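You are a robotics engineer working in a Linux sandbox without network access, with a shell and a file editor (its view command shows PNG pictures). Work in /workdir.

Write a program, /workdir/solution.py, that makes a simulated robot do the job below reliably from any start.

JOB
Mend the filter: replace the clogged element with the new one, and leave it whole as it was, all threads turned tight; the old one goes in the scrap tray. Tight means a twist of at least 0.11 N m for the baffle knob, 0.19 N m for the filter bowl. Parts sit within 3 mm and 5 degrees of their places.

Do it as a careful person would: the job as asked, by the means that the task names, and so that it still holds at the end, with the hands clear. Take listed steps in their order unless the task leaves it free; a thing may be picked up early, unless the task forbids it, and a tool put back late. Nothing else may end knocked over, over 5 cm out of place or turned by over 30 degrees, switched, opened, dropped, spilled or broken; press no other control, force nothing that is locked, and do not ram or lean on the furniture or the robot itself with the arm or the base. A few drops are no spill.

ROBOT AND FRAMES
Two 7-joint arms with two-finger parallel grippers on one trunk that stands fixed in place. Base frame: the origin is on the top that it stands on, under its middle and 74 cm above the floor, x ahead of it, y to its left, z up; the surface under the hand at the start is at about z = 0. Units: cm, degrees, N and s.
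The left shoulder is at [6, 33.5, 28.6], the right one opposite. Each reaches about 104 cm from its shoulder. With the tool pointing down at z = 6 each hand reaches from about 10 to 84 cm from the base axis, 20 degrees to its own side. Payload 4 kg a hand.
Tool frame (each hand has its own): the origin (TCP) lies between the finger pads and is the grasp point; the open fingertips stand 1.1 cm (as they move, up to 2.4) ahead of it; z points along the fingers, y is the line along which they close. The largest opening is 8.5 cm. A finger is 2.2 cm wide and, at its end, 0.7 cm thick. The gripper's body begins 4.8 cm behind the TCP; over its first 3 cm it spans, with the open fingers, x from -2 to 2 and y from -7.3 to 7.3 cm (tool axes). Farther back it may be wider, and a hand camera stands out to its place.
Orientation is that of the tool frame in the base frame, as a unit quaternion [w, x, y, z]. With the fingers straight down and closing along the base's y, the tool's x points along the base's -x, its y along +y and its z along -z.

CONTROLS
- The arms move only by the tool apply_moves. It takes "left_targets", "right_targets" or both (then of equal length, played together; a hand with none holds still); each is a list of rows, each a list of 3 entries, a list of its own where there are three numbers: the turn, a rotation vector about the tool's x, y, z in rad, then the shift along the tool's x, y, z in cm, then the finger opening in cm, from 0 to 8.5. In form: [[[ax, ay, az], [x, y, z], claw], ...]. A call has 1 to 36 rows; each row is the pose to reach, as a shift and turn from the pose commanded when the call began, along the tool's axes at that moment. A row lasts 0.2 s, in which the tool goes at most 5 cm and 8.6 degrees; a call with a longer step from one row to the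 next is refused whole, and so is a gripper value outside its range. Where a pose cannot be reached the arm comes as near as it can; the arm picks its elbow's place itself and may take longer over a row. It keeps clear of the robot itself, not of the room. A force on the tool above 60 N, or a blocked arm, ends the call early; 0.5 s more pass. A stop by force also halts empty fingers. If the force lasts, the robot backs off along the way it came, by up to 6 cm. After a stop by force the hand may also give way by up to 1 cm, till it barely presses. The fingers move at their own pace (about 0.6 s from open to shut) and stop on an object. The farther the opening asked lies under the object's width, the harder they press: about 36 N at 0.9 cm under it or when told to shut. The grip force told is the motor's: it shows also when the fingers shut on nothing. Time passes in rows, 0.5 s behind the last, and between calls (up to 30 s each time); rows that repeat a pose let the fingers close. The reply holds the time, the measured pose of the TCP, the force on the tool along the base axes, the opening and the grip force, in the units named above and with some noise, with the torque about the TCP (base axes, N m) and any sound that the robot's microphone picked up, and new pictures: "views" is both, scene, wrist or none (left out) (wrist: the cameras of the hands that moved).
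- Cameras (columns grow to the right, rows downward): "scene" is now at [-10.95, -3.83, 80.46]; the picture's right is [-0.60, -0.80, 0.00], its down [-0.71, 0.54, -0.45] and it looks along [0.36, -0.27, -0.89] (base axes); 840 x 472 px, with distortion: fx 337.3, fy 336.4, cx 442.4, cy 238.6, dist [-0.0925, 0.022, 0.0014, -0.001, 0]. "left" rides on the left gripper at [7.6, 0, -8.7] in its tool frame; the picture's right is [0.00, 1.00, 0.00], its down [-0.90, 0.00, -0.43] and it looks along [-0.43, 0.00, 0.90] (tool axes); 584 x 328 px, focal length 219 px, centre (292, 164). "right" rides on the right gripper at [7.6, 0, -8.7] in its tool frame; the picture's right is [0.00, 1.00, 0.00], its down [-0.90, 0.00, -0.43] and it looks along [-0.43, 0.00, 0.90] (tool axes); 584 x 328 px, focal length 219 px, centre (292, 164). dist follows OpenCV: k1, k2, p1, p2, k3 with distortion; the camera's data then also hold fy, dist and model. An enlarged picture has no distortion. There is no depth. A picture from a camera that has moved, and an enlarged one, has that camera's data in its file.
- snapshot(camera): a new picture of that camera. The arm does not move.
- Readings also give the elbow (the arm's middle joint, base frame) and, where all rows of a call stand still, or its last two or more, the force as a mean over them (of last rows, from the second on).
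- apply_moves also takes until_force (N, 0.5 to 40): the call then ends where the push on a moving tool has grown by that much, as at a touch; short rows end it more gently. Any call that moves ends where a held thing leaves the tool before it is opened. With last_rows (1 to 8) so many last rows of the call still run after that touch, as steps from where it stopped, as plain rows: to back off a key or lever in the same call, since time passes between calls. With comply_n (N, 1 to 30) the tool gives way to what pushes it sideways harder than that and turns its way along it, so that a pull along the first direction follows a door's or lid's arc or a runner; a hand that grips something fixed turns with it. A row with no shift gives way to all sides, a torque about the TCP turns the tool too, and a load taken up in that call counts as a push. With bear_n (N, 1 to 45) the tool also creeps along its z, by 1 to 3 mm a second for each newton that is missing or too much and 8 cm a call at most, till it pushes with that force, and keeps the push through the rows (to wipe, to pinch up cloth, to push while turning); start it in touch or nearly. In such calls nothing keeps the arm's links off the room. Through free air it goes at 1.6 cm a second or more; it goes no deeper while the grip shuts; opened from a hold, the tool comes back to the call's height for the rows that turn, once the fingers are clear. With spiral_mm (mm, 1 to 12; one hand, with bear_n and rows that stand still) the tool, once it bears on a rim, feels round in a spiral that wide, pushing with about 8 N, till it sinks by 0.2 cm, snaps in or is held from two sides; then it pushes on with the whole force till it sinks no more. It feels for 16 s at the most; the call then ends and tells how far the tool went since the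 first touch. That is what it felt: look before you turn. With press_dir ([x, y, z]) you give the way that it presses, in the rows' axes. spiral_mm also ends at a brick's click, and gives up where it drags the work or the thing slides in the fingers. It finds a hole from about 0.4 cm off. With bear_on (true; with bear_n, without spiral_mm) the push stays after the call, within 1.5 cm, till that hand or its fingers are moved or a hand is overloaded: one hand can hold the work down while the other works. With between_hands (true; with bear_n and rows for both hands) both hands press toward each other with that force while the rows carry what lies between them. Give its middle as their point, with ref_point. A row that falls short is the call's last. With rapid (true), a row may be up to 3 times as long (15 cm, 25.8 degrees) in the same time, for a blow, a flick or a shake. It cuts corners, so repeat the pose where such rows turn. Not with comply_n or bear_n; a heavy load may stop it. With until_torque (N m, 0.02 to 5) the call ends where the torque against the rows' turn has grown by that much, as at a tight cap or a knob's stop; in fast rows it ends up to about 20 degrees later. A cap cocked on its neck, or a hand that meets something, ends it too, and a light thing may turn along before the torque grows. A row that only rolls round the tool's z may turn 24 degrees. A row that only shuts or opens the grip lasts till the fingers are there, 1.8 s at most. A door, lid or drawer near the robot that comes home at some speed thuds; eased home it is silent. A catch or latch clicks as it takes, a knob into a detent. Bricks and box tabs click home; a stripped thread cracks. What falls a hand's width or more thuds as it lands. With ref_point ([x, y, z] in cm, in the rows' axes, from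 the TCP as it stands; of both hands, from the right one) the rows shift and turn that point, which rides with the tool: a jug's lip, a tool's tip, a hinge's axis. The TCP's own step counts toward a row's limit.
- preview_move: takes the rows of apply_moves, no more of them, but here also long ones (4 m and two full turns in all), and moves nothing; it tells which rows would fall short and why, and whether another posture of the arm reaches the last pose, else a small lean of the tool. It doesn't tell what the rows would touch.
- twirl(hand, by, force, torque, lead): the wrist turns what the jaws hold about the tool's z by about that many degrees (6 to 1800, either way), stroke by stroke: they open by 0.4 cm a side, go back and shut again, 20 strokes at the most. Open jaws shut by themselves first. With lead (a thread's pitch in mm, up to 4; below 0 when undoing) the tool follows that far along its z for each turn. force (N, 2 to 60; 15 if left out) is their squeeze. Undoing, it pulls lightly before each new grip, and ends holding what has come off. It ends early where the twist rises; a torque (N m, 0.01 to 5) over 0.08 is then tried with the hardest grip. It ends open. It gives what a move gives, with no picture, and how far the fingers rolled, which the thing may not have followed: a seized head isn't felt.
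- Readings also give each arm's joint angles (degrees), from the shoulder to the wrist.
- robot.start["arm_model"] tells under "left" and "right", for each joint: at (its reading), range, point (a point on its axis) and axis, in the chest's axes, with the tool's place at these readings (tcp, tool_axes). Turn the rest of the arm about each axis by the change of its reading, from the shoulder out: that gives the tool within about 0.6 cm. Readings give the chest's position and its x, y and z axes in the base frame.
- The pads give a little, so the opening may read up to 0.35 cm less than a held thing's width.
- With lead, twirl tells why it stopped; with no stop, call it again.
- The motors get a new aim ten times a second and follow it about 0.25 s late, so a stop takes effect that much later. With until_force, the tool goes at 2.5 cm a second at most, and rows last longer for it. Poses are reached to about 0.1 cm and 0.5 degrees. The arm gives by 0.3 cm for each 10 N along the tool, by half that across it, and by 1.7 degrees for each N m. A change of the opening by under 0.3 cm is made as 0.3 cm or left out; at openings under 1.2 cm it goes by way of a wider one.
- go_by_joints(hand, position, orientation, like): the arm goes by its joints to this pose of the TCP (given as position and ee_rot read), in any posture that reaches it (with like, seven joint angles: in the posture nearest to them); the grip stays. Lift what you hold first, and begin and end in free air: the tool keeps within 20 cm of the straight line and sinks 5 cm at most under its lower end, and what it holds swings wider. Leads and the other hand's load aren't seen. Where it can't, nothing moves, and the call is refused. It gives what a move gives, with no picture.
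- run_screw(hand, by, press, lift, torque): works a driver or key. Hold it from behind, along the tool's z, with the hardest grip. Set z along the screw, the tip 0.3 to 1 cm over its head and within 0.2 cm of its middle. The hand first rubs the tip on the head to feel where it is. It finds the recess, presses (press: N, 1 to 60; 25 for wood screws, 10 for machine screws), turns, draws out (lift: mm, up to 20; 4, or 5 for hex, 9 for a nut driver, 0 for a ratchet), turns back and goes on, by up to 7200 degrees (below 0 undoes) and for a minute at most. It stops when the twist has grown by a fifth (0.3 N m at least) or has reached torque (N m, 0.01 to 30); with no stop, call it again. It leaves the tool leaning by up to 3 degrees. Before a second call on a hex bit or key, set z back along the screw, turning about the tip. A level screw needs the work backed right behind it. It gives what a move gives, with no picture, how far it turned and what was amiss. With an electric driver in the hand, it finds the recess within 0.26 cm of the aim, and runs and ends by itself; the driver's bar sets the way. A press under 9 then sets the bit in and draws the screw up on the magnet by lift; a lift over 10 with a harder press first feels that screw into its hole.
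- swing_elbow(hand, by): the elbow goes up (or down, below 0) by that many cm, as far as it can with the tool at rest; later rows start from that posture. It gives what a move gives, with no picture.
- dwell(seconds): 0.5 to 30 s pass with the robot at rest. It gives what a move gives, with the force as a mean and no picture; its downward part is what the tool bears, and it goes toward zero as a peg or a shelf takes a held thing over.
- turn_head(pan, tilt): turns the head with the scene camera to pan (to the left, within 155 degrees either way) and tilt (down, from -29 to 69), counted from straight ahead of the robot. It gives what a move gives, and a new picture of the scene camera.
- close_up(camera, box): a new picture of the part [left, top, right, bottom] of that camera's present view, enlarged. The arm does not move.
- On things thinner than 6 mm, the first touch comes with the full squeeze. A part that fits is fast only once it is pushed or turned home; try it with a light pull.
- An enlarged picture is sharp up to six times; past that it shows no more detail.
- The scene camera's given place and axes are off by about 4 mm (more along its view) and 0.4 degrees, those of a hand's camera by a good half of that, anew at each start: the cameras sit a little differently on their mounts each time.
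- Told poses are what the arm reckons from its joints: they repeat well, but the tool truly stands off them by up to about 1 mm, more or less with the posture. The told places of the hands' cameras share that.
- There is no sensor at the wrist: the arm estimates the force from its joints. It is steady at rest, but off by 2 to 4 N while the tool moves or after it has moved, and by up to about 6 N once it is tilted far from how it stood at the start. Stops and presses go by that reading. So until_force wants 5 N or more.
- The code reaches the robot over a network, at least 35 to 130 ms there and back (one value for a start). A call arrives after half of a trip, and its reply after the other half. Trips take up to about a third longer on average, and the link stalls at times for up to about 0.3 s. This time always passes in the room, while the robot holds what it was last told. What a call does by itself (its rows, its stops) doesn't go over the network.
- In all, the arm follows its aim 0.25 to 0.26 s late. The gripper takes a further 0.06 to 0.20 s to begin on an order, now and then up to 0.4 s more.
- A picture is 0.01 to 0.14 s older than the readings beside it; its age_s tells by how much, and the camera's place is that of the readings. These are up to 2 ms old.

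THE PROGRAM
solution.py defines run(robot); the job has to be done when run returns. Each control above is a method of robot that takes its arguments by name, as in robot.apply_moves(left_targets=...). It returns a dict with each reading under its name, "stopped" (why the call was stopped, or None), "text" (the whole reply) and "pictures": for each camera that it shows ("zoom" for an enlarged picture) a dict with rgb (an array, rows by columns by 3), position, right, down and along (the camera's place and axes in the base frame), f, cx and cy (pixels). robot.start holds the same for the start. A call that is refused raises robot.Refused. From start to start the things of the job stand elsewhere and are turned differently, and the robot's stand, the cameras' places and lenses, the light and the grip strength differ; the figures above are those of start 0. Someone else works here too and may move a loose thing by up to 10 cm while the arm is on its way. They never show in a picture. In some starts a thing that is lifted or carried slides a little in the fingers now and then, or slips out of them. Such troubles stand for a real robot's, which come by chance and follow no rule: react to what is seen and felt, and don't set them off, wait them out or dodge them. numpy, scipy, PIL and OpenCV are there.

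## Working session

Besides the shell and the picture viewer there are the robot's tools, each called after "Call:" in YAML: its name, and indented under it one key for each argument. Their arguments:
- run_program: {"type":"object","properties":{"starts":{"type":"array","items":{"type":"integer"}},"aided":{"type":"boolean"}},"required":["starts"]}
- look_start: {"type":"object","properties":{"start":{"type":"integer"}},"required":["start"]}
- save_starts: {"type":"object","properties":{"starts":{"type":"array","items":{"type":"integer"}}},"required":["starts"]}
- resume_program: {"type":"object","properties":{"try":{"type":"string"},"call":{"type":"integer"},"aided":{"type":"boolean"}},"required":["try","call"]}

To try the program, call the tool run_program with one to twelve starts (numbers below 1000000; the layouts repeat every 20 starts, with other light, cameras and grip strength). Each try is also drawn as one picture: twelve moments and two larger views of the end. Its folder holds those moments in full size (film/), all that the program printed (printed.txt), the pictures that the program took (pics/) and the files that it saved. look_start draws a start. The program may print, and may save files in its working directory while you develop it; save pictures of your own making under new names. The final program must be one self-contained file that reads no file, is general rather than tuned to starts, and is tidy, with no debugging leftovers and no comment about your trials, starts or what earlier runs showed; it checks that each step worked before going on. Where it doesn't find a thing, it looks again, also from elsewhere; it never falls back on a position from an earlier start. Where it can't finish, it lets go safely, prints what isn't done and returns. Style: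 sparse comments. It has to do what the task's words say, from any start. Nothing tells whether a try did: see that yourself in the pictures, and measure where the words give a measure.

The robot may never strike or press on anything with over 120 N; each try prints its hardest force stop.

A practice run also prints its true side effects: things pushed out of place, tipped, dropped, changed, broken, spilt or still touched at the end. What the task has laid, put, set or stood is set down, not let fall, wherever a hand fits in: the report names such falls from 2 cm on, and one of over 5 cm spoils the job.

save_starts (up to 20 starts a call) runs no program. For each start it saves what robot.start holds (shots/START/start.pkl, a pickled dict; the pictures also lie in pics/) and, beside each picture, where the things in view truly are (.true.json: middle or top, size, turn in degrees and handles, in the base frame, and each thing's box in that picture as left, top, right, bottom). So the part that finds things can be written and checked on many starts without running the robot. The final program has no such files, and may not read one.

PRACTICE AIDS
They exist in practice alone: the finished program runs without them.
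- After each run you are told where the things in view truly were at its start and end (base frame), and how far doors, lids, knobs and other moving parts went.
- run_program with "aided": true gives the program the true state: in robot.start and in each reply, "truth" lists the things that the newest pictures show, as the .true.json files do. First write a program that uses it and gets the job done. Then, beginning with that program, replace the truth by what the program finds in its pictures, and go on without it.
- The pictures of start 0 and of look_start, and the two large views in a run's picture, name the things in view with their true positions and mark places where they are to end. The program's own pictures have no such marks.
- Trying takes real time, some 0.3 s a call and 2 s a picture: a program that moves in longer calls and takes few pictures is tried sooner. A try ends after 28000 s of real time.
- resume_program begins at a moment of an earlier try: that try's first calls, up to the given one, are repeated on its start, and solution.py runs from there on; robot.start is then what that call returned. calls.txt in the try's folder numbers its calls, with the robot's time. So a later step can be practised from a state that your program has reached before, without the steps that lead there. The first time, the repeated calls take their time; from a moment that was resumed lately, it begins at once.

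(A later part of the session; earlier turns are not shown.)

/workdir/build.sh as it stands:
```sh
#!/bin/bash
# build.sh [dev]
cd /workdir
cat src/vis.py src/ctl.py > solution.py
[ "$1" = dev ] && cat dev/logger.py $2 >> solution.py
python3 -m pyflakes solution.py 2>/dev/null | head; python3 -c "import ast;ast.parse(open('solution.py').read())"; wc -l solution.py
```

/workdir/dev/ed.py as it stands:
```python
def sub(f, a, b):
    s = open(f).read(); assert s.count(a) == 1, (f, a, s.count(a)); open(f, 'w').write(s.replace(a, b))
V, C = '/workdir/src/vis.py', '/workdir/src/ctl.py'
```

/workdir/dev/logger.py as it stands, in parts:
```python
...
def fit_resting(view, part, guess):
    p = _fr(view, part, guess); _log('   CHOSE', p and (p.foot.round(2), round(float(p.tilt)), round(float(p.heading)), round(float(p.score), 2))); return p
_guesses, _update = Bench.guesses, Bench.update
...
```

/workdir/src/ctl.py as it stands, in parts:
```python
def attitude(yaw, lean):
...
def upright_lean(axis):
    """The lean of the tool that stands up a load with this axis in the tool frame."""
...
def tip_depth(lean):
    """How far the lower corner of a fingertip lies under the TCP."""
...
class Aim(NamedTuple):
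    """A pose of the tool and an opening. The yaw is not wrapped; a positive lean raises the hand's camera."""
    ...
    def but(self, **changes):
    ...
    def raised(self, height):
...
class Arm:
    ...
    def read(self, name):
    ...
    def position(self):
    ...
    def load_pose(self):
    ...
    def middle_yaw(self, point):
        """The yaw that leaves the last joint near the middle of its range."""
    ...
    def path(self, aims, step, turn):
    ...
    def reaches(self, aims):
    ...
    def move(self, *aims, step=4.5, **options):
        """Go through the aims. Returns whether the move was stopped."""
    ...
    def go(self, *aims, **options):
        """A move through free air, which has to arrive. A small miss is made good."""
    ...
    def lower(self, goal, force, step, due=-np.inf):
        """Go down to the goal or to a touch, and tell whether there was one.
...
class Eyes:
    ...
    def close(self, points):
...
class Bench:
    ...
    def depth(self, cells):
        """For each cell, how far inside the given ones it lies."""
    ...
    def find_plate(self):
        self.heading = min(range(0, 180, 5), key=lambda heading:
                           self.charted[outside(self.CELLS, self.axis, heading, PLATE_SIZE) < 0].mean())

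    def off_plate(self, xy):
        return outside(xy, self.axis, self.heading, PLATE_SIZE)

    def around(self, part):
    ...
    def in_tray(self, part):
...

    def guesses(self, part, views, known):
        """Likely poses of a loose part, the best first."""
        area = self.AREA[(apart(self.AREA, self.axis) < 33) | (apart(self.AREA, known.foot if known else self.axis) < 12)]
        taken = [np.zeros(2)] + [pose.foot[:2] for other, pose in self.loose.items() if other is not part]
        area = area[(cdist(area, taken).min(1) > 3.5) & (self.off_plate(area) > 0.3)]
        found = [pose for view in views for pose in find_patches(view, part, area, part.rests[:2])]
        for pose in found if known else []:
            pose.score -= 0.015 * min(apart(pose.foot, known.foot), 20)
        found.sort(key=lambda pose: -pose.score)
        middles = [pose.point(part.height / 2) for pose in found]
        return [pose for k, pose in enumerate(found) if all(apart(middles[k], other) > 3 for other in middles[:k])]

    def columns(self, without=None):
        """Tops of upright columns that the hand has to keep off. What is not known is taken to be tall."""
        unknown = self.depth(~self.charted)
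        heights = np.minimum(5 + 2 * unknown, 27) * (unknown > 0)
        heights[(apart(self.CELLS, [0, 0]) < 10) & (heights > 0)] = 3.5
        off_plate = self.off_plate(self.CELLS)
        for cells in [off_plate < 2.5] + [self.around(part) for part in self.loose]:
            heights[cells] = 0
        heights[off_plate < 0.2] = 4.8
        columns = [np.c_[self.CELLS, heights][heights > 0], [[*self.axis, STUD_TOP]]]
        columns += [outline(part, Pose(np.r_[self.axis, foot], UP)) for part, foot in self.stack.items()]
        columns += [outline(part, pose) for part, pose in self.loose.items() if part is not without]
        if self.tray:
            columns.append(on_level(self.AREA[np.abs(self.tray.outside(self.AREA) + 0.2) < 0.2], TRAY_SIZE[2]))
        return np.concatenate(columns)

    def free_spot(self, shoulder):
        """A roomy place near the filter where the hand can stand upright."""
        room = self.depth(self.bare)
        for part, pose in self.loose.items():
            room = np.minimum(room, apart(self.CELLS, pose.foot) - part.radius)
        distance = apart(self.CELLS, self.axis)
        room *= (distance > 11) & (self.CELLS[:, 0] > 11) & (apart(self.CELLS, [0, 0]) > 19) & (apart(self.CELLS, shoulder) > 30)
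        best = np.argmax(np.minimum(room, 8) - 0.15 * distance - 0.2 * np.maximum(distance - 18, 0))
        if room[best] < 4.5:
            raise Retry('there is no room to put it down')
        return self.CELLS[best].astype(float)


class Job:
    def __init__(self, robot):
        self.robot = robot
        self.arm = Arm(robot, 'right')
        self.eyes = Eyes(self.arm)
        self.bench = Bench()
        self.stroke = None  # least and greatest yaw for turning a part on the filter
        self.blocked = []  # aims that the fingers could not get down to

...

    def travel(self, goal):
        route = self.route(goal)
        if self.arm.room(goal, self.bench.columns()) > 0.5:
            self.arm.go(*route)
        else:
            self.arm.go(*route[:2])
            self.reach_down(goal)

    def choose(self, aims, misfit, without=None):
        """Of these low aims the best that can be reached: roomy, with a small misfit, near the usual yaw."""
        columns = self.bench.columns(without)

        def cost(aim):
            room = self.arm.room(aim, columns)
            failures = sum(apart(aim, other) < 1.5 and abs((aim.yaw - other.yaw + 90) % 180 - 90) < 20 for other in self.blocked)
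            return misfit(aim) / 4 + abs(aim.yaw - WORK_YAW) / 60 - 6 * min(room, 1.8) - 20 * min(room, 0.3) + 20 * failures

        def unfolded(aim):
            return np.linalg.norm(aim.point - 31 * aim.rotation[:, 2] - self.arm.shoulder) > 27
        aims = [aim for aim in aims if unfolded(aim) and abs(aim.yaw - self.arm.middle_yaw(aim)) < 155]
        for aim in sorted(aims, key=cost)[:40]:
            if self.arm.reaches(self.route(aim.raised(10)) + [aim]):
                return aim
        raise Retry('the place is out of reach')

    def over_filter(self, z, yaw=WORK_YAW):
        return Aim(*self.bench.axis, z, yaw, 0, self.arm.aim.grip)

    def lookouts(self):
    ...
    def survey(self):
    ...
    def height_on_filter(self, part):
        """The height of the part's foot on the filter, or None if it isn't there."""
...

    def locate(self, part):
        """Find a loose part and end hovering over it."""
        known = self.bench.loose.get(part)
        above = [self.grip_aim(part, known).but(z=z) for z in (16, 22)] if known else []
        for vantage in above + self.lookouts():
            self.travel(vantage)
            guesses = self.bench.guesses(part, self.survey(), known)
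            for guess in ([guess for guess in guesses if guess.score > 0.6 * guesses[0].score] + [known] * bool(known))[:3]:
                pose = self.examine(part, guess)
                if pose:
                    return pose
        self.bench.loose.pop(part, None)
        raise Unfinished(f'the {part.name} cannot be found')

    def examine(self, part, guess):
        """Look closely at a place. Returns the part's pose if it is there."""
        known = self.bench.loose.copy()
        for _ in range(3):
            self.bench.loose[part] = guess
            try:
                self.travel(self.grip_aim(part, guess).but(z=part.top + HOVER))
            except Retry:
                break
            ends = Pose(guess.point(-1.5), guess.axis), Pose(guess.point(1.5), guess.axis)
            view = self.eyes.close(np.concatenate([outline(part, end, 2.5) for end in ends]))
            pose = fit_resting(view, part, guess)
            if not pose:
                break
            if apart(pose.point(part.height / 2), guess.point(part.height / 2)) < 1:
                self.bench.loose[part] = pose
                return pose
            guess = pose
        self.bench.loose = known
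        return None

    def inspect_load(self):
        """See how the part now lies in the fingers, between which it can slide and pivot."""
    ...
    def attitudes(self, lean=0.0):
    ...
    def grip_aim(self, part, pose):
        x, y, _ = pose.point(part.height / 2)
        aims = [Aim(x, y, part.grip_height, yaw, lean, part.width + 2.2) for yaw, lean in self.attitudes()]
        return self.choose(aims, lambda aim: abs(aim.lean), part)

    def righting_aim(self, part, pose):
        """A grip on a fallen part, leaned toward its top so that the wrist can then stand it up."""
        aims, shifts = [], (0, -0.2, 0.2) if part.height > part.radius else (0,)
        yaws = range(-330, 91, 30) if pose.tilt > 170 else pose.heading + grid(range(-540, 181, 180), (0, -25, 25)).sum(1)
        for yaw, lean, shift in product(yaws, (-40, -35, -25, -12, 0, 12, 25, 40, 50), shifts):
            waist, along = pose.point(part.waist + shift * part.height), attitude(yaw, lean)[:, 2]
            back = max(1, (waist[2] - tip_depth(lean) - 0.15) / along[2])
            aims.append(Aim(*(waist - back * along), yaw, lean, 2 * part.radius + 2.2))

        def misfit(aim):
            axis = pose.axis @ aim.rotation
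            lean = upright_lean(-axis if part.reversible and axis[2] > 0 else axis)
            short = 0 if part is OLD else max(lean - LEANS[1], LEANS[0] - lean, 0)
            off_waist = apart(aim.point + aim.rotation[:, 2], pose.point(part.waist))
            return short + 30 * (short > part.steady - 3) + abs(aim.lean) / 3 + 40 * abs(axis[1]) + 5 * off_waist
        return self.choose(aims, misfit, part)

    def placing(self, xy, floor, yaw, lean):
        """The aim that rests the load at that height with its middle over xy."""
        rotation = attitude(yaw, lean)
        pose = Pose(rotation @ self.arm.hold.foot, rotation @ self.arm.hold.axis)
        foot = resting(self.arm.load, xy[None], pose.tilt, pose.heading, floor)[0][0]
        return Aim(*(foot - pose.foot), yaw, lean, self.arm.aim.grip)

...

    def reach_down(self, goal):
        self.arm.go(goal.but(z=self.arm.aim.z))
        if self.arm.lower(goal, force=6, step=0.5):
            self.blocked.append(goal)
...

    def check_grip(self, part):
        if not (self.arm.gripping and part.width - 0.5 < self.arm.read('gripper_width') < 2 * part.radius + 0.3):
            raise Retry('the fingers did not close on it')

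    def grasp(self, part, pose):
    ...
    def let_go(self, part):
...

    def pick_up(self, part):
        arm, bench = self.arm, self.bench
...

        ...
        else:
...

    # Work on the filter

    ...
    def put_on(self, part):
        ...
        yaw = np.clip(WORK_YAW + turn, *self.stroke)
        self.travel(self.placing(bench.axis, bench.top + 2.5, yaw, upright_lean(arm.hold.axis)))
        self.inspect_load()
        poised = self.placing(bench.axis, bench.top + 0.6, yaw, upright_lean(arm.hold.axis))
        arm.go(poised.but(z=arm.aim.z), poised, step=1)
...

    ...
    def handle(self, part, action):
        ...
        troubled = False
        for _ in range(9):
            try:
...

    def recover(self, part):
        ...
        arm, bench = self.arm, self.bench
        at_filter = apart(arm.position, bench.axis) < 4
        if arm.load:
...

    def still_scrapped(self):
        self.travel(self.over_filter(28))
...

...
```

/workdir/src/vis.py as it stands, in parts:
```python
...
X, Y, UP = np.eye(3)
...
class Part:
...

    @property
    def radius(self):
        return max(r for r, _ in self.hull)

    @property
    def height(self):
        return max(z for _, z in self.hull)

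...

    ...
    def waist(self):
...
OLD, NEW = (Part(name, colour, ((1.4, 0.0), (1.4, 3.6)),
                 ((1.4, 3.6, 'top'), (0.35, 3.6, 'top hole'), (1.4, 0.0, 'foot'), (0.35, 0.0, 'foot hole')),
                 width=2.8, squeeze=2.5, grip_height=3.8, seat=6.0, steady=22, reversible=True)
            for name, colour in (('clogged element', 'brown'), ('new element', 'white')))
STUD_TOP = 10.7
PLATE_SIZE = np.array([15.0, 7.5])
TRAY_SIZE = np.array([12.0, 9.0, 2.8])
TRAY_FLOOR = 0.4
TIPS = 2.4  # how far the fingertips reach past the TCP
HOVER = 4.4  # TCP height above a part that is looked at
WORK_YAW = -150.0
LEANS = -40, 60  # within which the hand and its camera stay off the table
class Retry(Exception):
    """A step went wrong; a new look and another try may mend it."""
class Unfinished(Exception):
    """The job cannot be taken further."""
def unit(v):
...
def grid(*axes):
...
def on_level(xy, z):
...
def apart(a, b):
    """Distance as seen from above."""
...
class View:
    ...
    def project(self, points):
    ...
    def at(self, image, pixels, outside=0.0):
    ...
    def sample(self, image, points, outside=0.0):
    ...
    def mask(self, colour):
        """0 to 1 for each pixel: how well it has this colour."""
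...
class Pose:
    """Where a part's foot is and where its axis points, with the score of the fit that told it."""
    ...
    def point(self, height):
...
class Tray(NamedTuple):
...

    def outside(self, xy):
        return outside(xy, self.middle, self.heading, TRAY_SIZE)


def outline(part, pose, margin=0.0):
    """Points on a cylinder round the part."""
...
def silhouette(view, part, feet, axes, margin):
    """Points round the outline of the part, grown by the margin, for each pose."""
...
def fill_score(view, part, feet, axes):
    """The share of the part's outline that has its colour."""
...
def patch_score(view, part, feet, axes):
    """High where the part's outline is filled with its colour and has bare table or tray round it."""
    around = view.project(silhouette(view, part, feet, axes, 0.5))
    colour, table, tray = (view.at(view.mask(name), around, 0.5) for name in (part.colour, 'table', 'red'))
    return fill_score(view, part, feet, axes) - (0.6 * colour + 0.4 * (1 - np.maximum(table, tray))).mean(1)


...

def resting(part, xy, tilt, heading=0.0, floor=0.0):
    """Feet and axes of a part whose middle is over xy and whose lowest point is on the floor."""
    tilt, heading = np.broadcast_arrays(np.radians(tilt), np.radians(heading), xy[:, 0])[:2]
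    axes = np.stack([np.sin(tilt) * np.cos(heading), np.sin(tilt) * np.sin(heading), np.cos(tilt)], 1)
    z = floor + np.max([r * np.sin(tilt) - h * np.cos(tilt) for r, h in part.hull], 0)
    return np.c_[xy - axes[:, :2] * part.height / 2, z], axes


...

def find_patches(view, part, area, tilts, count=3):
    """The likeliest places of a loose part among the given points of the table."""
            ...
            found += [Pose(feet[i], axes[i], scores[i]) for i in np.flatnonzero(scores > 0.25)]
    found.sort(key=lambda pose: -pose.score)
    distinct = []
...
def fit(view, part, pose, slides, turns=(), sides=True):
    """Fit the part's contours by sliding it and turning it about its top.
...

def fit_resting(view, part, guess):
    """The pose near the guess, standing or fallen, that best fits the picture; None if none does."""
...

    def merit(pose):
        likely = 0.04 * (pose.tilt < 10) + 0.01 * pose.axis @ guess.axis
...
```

```bash
cd /workdir && grep "grasp" runs/019_start321/log.txt | tail -3 | sed 's/.* w=/w=/' | cut -c1-20; cp src/vis.py dev/vis_v4.py; cp src/ctl.py dev/ctl_v4.py; python3 - <<'E'
import sys,re; sys.path.insert(0,'dev')
from ed import *
def between(f, a, b, new):
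    s = open(f).read(); i = s.index(a); j = s.index(b, i); open(f, 'w').write(s[:i] + new + s[j:])
# vision with floors
sub(V, "PLATE_SIZE = np.array([15.0, 7.5])\n", "FILTER_BASE = (15.0, 7.5, 0.5), (14.0, 2.6, 3.8), (6.4, 6.4, 4.6)  # boxes: plate, ports, head\n")
sub(V, """has bare table or tray round it.\"\"\"
    around = view.project(silhouette(view, part, feet, axes, 0.5))
    colour, table, tray = (view.at(view.mask(name), around, 0.5) for name in (part.colour, 'table', 'red'))
    return fill_score(view, part, feet, axes) - (0.6 * colour + 0.4 * (1 - np.maximum(table, tray))).mean(1)
""", """has a bare floor round it.\"\"\"
    around = view.project(silhouette(view, part, feet, axes, 0.5))
    colour, *floors = (view.at(view.mask(name), around, 0.5) for name in (part.colour, 'table', 'red', 'blue'))
    return fill_score(view, part, feet, axes) - (0.6 * colour + 0.4 * (1 - np.max(floors, 0))).mean(1)
""")
sub(V, """def resting(part, xy, tilt, heading=0.0, floor=0.0):
    \"\"\"Feet and axes of a part whose middle is over xy and whose lowest point is on the floor.\"\"\"
    tilt, heading = np.broadcast_arrays(np.radians(tilt), np.radians(heading), xy[:, 0])[:2]
    axes = np.stack([np.sin(tilt) * np.cos(heading), np.sin(tilt) * np.sin(heading), np.cos(tilt)], 1)
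    z = floor + np.max([r * np.sin(tilt) - h * np.cos(tilt) for r, h in part.hull], 0)
    return np.c_[xy - axes[:, :2] * part.height / 2, z], axes
""", """def resting(part, spot, tilt, heading=0.0):
    \"\"\"The pose of a part that rests with its middle over a spot of the floor, or over each of many.\"\"\"
    tilt, heading = np.radians([tilt, heading])
    sideways = np.sin(tilt) * np.array([np.cos(heading), np.sin(heading), 0])
    rise = max(r * np.sin(tilt) - h * np.cos(tilt) for r, h in part.hull)
    return Pose(spot + rise * UP - sideways * part.height / 2, sideways + np.cos(tilt) * UP)
""")
between(V, "def find_patches(", "    found.sort(key", '''def find_patches(view, part, spots, tilts, count=3):
    """The likeliest poses of a loose part on these spots of the floor."""
    found = []
    for tilt in tilts:
        lying = 0 < tilt < 180
        middles = spots + resting(part, np.zeros(3), tilt).point(part.height / 2)
        near = spots[view.sample(view.mask(part.colour), middles) > 0.3]
        if not len(near):
            continue
        for heading in range(0, 180, 20) if lying else [0]:
            poses = resting(part, near, tilt, heading)
            scores = patch_score(view, part, poses.foot, np.broadcast_to(poses.axis, near.shape)) - 0.04 * lying
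            found += [Pose(poses.foot[i], poses.axis, scores[i]) for i in np.flatnonzero(scores > 0.25)]
''')
between(V, "def fit_resting(", "    def merit(pose):", '''def fit_resting(view, part, guess, floor):
    """The pose near the guess, standing or fallen, that best fits the picture; None if none does."""
    near = on_level(guess.point(part.height / 2)[:2] + grid(*[np.arange(-3, 3.1, 0.3)] * 2), floor)
    starts = [guess] + [rough for tilt in part.rests for rough in find_patches(view, part, near, [tilt], 1)]
    poses = []
    for start in starts:
        if start.lying:
            spot = np.r_[start.point(part.height / 2)[:2], floor]
            for turn in range(0, 360, 180 if part.height > part.radius else 30):
                turned = resting(part, spot, part.rests[1], start.heading + turn)
                poses.append(fit(view, part, turned, [(X, 1.2, 0.12, 0), (Y, 1.2, 0.12, 0)], [(UP, 15, 3, 0)]))
        else:
            poses.append(fit(view, part, start, [(X, 1.6, 0.08, 0), (Y, 1.6, 0.08, 0)]))

''')
sub(V, """    @property
    def heading(self):""", """    @property
    def lying(self):
        return 10 < self.tilt < 170

    @property
    def heading(self):""")

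# bench
sub(C, """                           self.charted[outside(self.CELLS, self.axis, heading, PLATE_SIZE) < 0].mean())

    def off_plate(self, xy):
        return outside(xy, self.axis, self.heading, PLATE_SIZE)
""", """                           self.charted[outside(self.CELLS, self.axis, heading, FILTER_BASE[0]) < 0].mean())

    def floor(self, xy, margin=0.0):
        \"\"\"The height of what a thing at these points rests on: the table, the tray or the filter's base.\"\"\"
        heights = [box[2] * (outside(xy, self.axis, self.heading, box) < margin) for box in FILTER_BASE]
        return np.max(heights + ([TRAY_FLOOR * (self.tray.outside(xy) < 0)] if self.tray else []), 0)

    def spot(self, part, pose):
        xy = pose.point(part.height / 2)[:2]
        return np.r_[xy, self.floor(xy)]
""")
between(C, "    def guesses(self, part", "        found.sort(key", '''    def guesses(self, part, views, known):
        """Likely poses of a loose part, the best first. The filter's base has look-alikes, so it comes last."""
        area = self.AREA[(apart(self.AREA, self.axis) < 33) | (apart(self.AREA, known.foot if known else self.axis) < 12)]
        taken = [np.zeros(2), self.axis] + [pose.foot[:2] for other, pose in self.loose.items() if other is not part]
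        area = area[cdist(area, taken).min(1) > 2.5]
        spots, on_base = np.c_[area, self.floor(area)], self.floor(area, 0.3) > TRAY_FLOOR
        found = []
        for view, (chosen, doubt) in product(views, ((~on_base, 0), (on_base & (part.radius < 2), 0.25))):
            for pose in find_patches(view, part, spots[chosen], part.rests[:2]) if chosen.any() else []:
                pose.score -= doubt + (0.015 * min(apart(pose.foot, known.foot), 20) if known else 0)
                found.append(pose)
''')
sub(C, """        off_plate = self.off_plate(self.CELLS)
        for cells in [off_plate < 2.5] + [self.around(part) for part in self.loose]:
            heights[cells] = 0
        heights[off_plate < 0.2] = 4.8
        columns = [np.c_[self.CELLS, heights][heights > 0], [[*self.axis, STUD_TOP]]]
""", """        for cells in [self.floor(self.CELLS, 2.5) > 0] + [self.around(part) for part in self.loose]:
            heights[cells] = 0
        heights = np.maximum(heights, self.floor(self.CELLS, 0.3))
        columns = [np.c_[self.CELLS, heights][heights > TRAY_FLOOR], [[*self.axis, STUD_TOP]]]
""")
between(C, "    def free_spot(self", "class Job:", '''    def free_spots(self, shoulder, count):
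        """Roomy spots near the filter where the hand can stand upright, the best first."""
        room = np.maximum(self.depth(self.bare), np.minimum(0.7 * self.depth(self.charted), 5))
        for part, pose in self.loose.items():
            room = np.minimum(room, apart(self.CELLS, pose.point(part.height / 2)) - part.radius)
        if self.tray:
            room = np.minimum(room, self.tray.outside(self.CELLS))
        distance = apart(self.CELLS, self.axis)
        free = (room >= 4.5) & (distance > 11) & (self.CELLS[:, 0] > 11)
        free &= (apart(self.CELLS, [0, 0]) > 19) & (apart(self.CELLS, shoulder) > 30)
        merit = np.minimum(room, 8) - 0.15 * distance - 0.2 * np.maximum(distance - 18, 0)
        spots = []
        while free.any() and len(spots) < count:
            spots.append(np.r_[self.CELLS[free][merit[free].argmax()], 0.0])
            free &= apart(self.CELLS, spots[-1]) > 6
        return spots


''')

# getting about
between(C, "    def travel(self, goal):", "    def over_filter(", '''    def travel(self, goal):
        route, step = self.route(goal), 2 if self.arm.load else 4.5
        if self.arm.room(goal, self.bench.columns()) > 0.5:
            self.arm.go(*route, step=step)
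        else:
            self.arm.go(*route[:2], step=step)
            self.reach_down(goal)

    def choose(self, aims, misfit, without=None, sequel=lambda aim: []):
        """Of these low aims the best that can be reached, with the aims that follow it; None if there is none.

        A good one is roomy, has a small misfit and is near the usual yaw.
        """
        columns = self.bench.columns(without)

        def cost(aim):
            room = min(self.arm.room(each, columns) for each in [aim] + sequel(aim))
            failures = sum(apart(aim, other) < 1.5 and abs((aim.yaw - other.yaw + 90) % 180 - 90) < 20 for other in self.blocked)
            return misfit(aim) / 4 + abs(aim.yaw - WORK_YAW) / 60 - 6 * min(room, 1.8) - 20 * min(room, 0.3) + 20 * failures

        def unfolded(aim):
            return np.linalg.norm(aim.point - 31 * aim.rotation[:, 2] - self.arm.shoulder) > 27
        aims = sorted((aim for aim in aims if unfolded(aim) and abs(aim.yaw - self.arm.middle_yaw(aim)) < 155), key=cost)
        return next((aim for aim in aims[:20] + aims[20:200:3]
                     if self.arm.reaches(self.route(aim.raised(10)) + [aim] + sequel(aim))), None)

''')

# looking
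between(C, "    def locate(self, part):", "            self.travel(vantage)", '''    def hover_aim(self, part, pose):
        """Just over a part and posed for the grip or, where there is no room for that, higher and off the trunk."""
        spot, grip = self.bench.spot(part, pose), self.grip_aim(part, pose)
        z = spot[2] + part.top + HOVER
        if grip and self.arm.room(grip.but(z=z), self.bench.columns()) > 0.5:
            return grip.but(z=z)
        x, y = unit(spot[:2]) * max(apart(spot, [0, 0]), 16)
        return self.route(Aim(x, y, z + 6, WORK_YAW, 0, part.width + 2.2))[1]

    def locate(self, part):
        """Find a loose part and end hovering over it."""
        known = self.bench.loose.get(part)
        hover = known and self.hover_aim(part, known)
        for vantage in ([hover.but(z=max(hover.z, z)) for z in (16, 22)] if known else []) + self.lookouts():
''')
between(C, "            try:\n                self.travel(self.grip_aim(part, guess)", "            if not pose:", '''            try:
                self.travel(self.hover_aim(part, guess))
            except Retry:
                break
            ends = Pose(guess.point(-1.5), guess.axis), Pose(guess.point(1.5), guess.axis)
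            view = self.eyes.close(np.concatenate([outline(part, end, 2.5) for end in ends]))
            pose = fit_resting(view, part, guess, self.bench.spot(part, guess)[2])
''')

# taking and putting down
sub(C, """        x, y, _ = pose.point(part.height / 2)
        aims = [Aim(x, y, part.grip_height, yaw, lean, part.width + 2.2) for yaw, lean in self.attitudes()]
""", """        point = self.bench.spot(part, pose) + part.grip_height * UP
        aims = [Aim(*point, yaw, lean, part.width + 2.2) for yaw, lean in self.attitudes()]
""")
sub(C, """        yaws = range(-330, 91, 30) if pose.tilt > 170 else pose.heading + grid(range(-540, 181, 180), (0, -25, 25)).sum(1)
""", """        floor = self.bench.spot(part, pose)[2]
        yaws = pose.heading + grid(range(-540, 181, 180), (0, -25, 25)).sum(1) if pose.lying else range(-330, 91, 30)
""")
sub(C, "(waist[2] - tip_depth(lean) - 0.15)", "(waist[2] - floor - tip_depth(lean) - 0.15)")
between(C, "    def placing(self, xy", "    def reach_down(", '''    def placing(self, spot, yaw, lean):
        """The aim that rests the load on a spot."""
        rotation = attitude(yaw, lean)
        held = Pose(rotation @ self.arm.hold.foot, rotation @ self.arm.hold.axis)
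        foot = resting(self.arm.load, spot, held.tilt, held.heading).foot
        return Aim(*(foot - held.foot), yaw, lean, self.arm.aim.grip)

    def plan_placing(self, spots):
        """The spot and aim that stand the load up or, if the wrist cannot lean that far, lay it ready for that."""
        part, best, next_leans = self.arm.load, upright_lean(self.arm.hold.axis), []
        if not LEANS[0] - part.steady < best < LEANS[1] + part.steady:
            next_leans = [LEANS[0] + 5 if best > 0 else LEANS[1] - 10] * (part is not OLD)
            best -= part.rests[1] * np.sign(best)
        ranks = {self.placing(spot, *way): rank for rank, spot in enumerate(spots) for way in self.attitudes(best)}
        goal = self.choose(ranks, lambda aim: abs(aim.lean - best) + 6 * ranks[aim],
                           sequel=lambda aim: [aim.but(lean=lean) for lean in next_leans])
        if not goal:
            raise Retry('there is no place for it within reach')
        return spots[ranks[goal]], goal

''')
sub(C, "< 2 * part.radius + 0.3)", "< 2 * part.radius + 0.15)")
between(C, "    def pick_up(self, part):", "    # Work on the filter", '''    def shove(self, part, pose):
        """Slide a part into the open with the shut fingertips. Returns whether there was a way to."""
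        spot, columns = self.bench.spot(part, pose), self.bench.columns(part)
        ends = {}
        for turn, yaw, lean in product(range(0, 360, 180 if pose.lying else 45), range(-330, 91, 30), (-30, 0, 20, 40)):
            way, along = attitude(pose.heading + turn, 0)[:, 0], attitude(yaw, lean)[:, 2]
            behind = spot - (max(part.top / 2, part.radius) + 2) * way - TIPS * along * [1, 1, 0]
            if way @ along > -0.1 and apart(columns, spot + 7 * way).min() > part.radius + 0.5:
                start = Aim(*behind + (tip_depth(lean) + 0.3) * UP, yaw, lean, 0)
                ends[start] = Aim(*start.point + 9 * way, yaw, lean, 0)
        start = self.choose(ends, lambda aim: abs(aim.lean) / 3, part, lambda aim: [ends[aim]])
        if not start or self.arm.room(start, columns) < 0:
            return False
        self.travel(start.raised(2 * part.radius + 3))
        self.reach_down(start)
        self.arm.move(ends[start], step=0.5, until_force=12)
        self.arm.move(start)
        return True

    def pick_up(self, part):
        arm, bench = self.arm, self.bench
        pose = self.locate(part)
        fallen = pose.tilt > 10
        goal = (self.righting_aim if fallen else self.grip_aim)(part, pose)
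        tight = not goal or (fallen and arm.room(goal, bench.columns(part)) < -0.2)
        if tight or sum(apart(goal, aim) < 3 for aim in self.blocked) > 1:
            if part is OLD and bench.in_tray(part):
                raise Unfinished('the clogged element is wedged in the tray')
            if self.shove(part, pose) or not goal:
                raise Retry('the fingers had no room round it')
        if fallen or apart(goal, arm.aim) > 1.5 or goal[3:] != arm.aim[3:]:
            self.travel(goal.but(z=bench.spot(part, pose)[2] + max(part.top, 2 * part.radius) + HOVER))
        self.reach_down(goal)
        self.grasp(part, pose)
        if arm.lower(arm.aim.raised(3), force=15, step=0.5):
            self.let_go(part)
            self.blocked += [goal, goal]
            raise Retry('it cannot be lifted')
        bench.charted |= bench.around(part)
        del bench.loose[part]
        self.inspect_load()

    def set_down(self, spots):
        """Lower the load onto one of the spots till it rests, let go and rise clear of it."""
        arm, part = self.arm, self.arm.load
        spot, goal = self.plan_placing(spots)
        self.travel(goal.raised(3.5))
        self.inspect_load()
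        goal = self.placing(spot, goal.yaw, goal.lean)
        lowest = spot[2] + tip_depth(goal.lean) - 0.2
        due = max(goal.z, lowest) + 0.5
        arm.go(goal.but(z=arm.aim.z))
        arm.lower(goal.but(z=max(goal.z - 0.8, lowest)), force=5, step=0.25, due=due)
        if arm.position[2] > due + 0.5:
            self.blocked.append(goal)
            raise Retry('something is in the way under it')
        held = arm.load_pose
        self.let_go(part)
        self.bench.loose[part] = resting(part, spot, 0 if held.tilt < 60 else part.rests[1], held.heading)
        arm.go(arm.aim.but(z=spot[2] + part.top + HOVER), step=1.5)

    def park(self, part):
        self.survey()
        self.set_down(self.bench.free_spots(self.arm.shoulder, 6))
        if not self.examine(part, self.bench.loose[part]):
            self.locate(part)

    def scrap(self, part):
        bench = self.bench
        for vantage in ([self.plan_placing([bench.tray.spot])[1].raised(8)] if bench.tray else []) + self.lookouts():
            self.travel(vantage)
            self.survey()
            if bench.tray_seen:
                break
        else:
            raise Unfinished('the scrap tray cannot be found')
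        self.set_down([bench.tray.spot])
        self.locate(part)
        if not bench.in_tray(part):
            raise Retry('it is not in the tray')

''')
sub(V, """    def outside(self, xy):
        return""", """    @property
    def spot(self):
        return np.r_[self.middle, TRAY_FLOOR]

    def outside(self, xy):
        return""")
sub(C, "self.placing(bench.axis, bench.top + 2.5, yaw,", "self.placing(np.r_[bench.axis, bench.top + 2.5], yaw,")
sub(C, "self.placing(bench.axis, bench.top + 0.6, yaw,", "self.placing(np.r_[bench.axis, bench.top + 0.6], yaw,")
sub(C, "for _ in range(9):", "for _ in range(18):")
between(C, "        at_filter = apart(arm.position", "    def still_scrapped", '''        distance = apart(arm.position, bench.axis)
        if arm.load:
            bench.stack.pop(part, None)
            arm.move(arm.aim.raised(max(2, (bench.top if distance < 4 else 3) + 2.5 - arm.load_pose.foot[2])), step=1.2)
            return self.inspect_load()
        self.let_go(part)
        arm.move(arm.aim.but(z=max(arm.aim.z, part.seat * (distance < 4) + part.top + HOVER + 1.5)), step=1.5)
        if part not in bench.stack:
            bench.loose.setdefault(part, Pose(arm.position * [1, 1, 0], UP))
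        if distance < 10:
            bench.stack.pop(part, None)
            foot = self.height_on_filter(part)
            if foot is not None:
                bench.stack[part] = foot
            if foot is not None or part in bench.loose and apart(bench.loose[part].foot, bench.axis) < 4:
                bench.loose.pop(part, None)

''')
E
sed -i 's/def fit_resting(view, part, guess):/def fit_resting(view, part, guess, floor):/; s/_fr(view, part, guess)/_fr(view, part, guess, floor)/' dev/logger.py; grep -n "fit_resting\|resting(\|free_spot\|find_patches\|guesses" dev/mock.py | cut -c1-220; ./build.sh dev
```

```text
w=2.8 g=16.8  
w=3.12 g=20.8  
w=3.08 g=22.0  
82:S.find_patches=lambda v,part,area,tilts,**k:[S.Pose(foot[part]*[1,1,0]+[.3,.3,0],UP,0.8)] if foot[part][2]<1 else []
83:S.fit_resting=lambda v,part,g:(lambda p:p if p.score else None)(fit(v,part,g,0))
1389 solution.py
```

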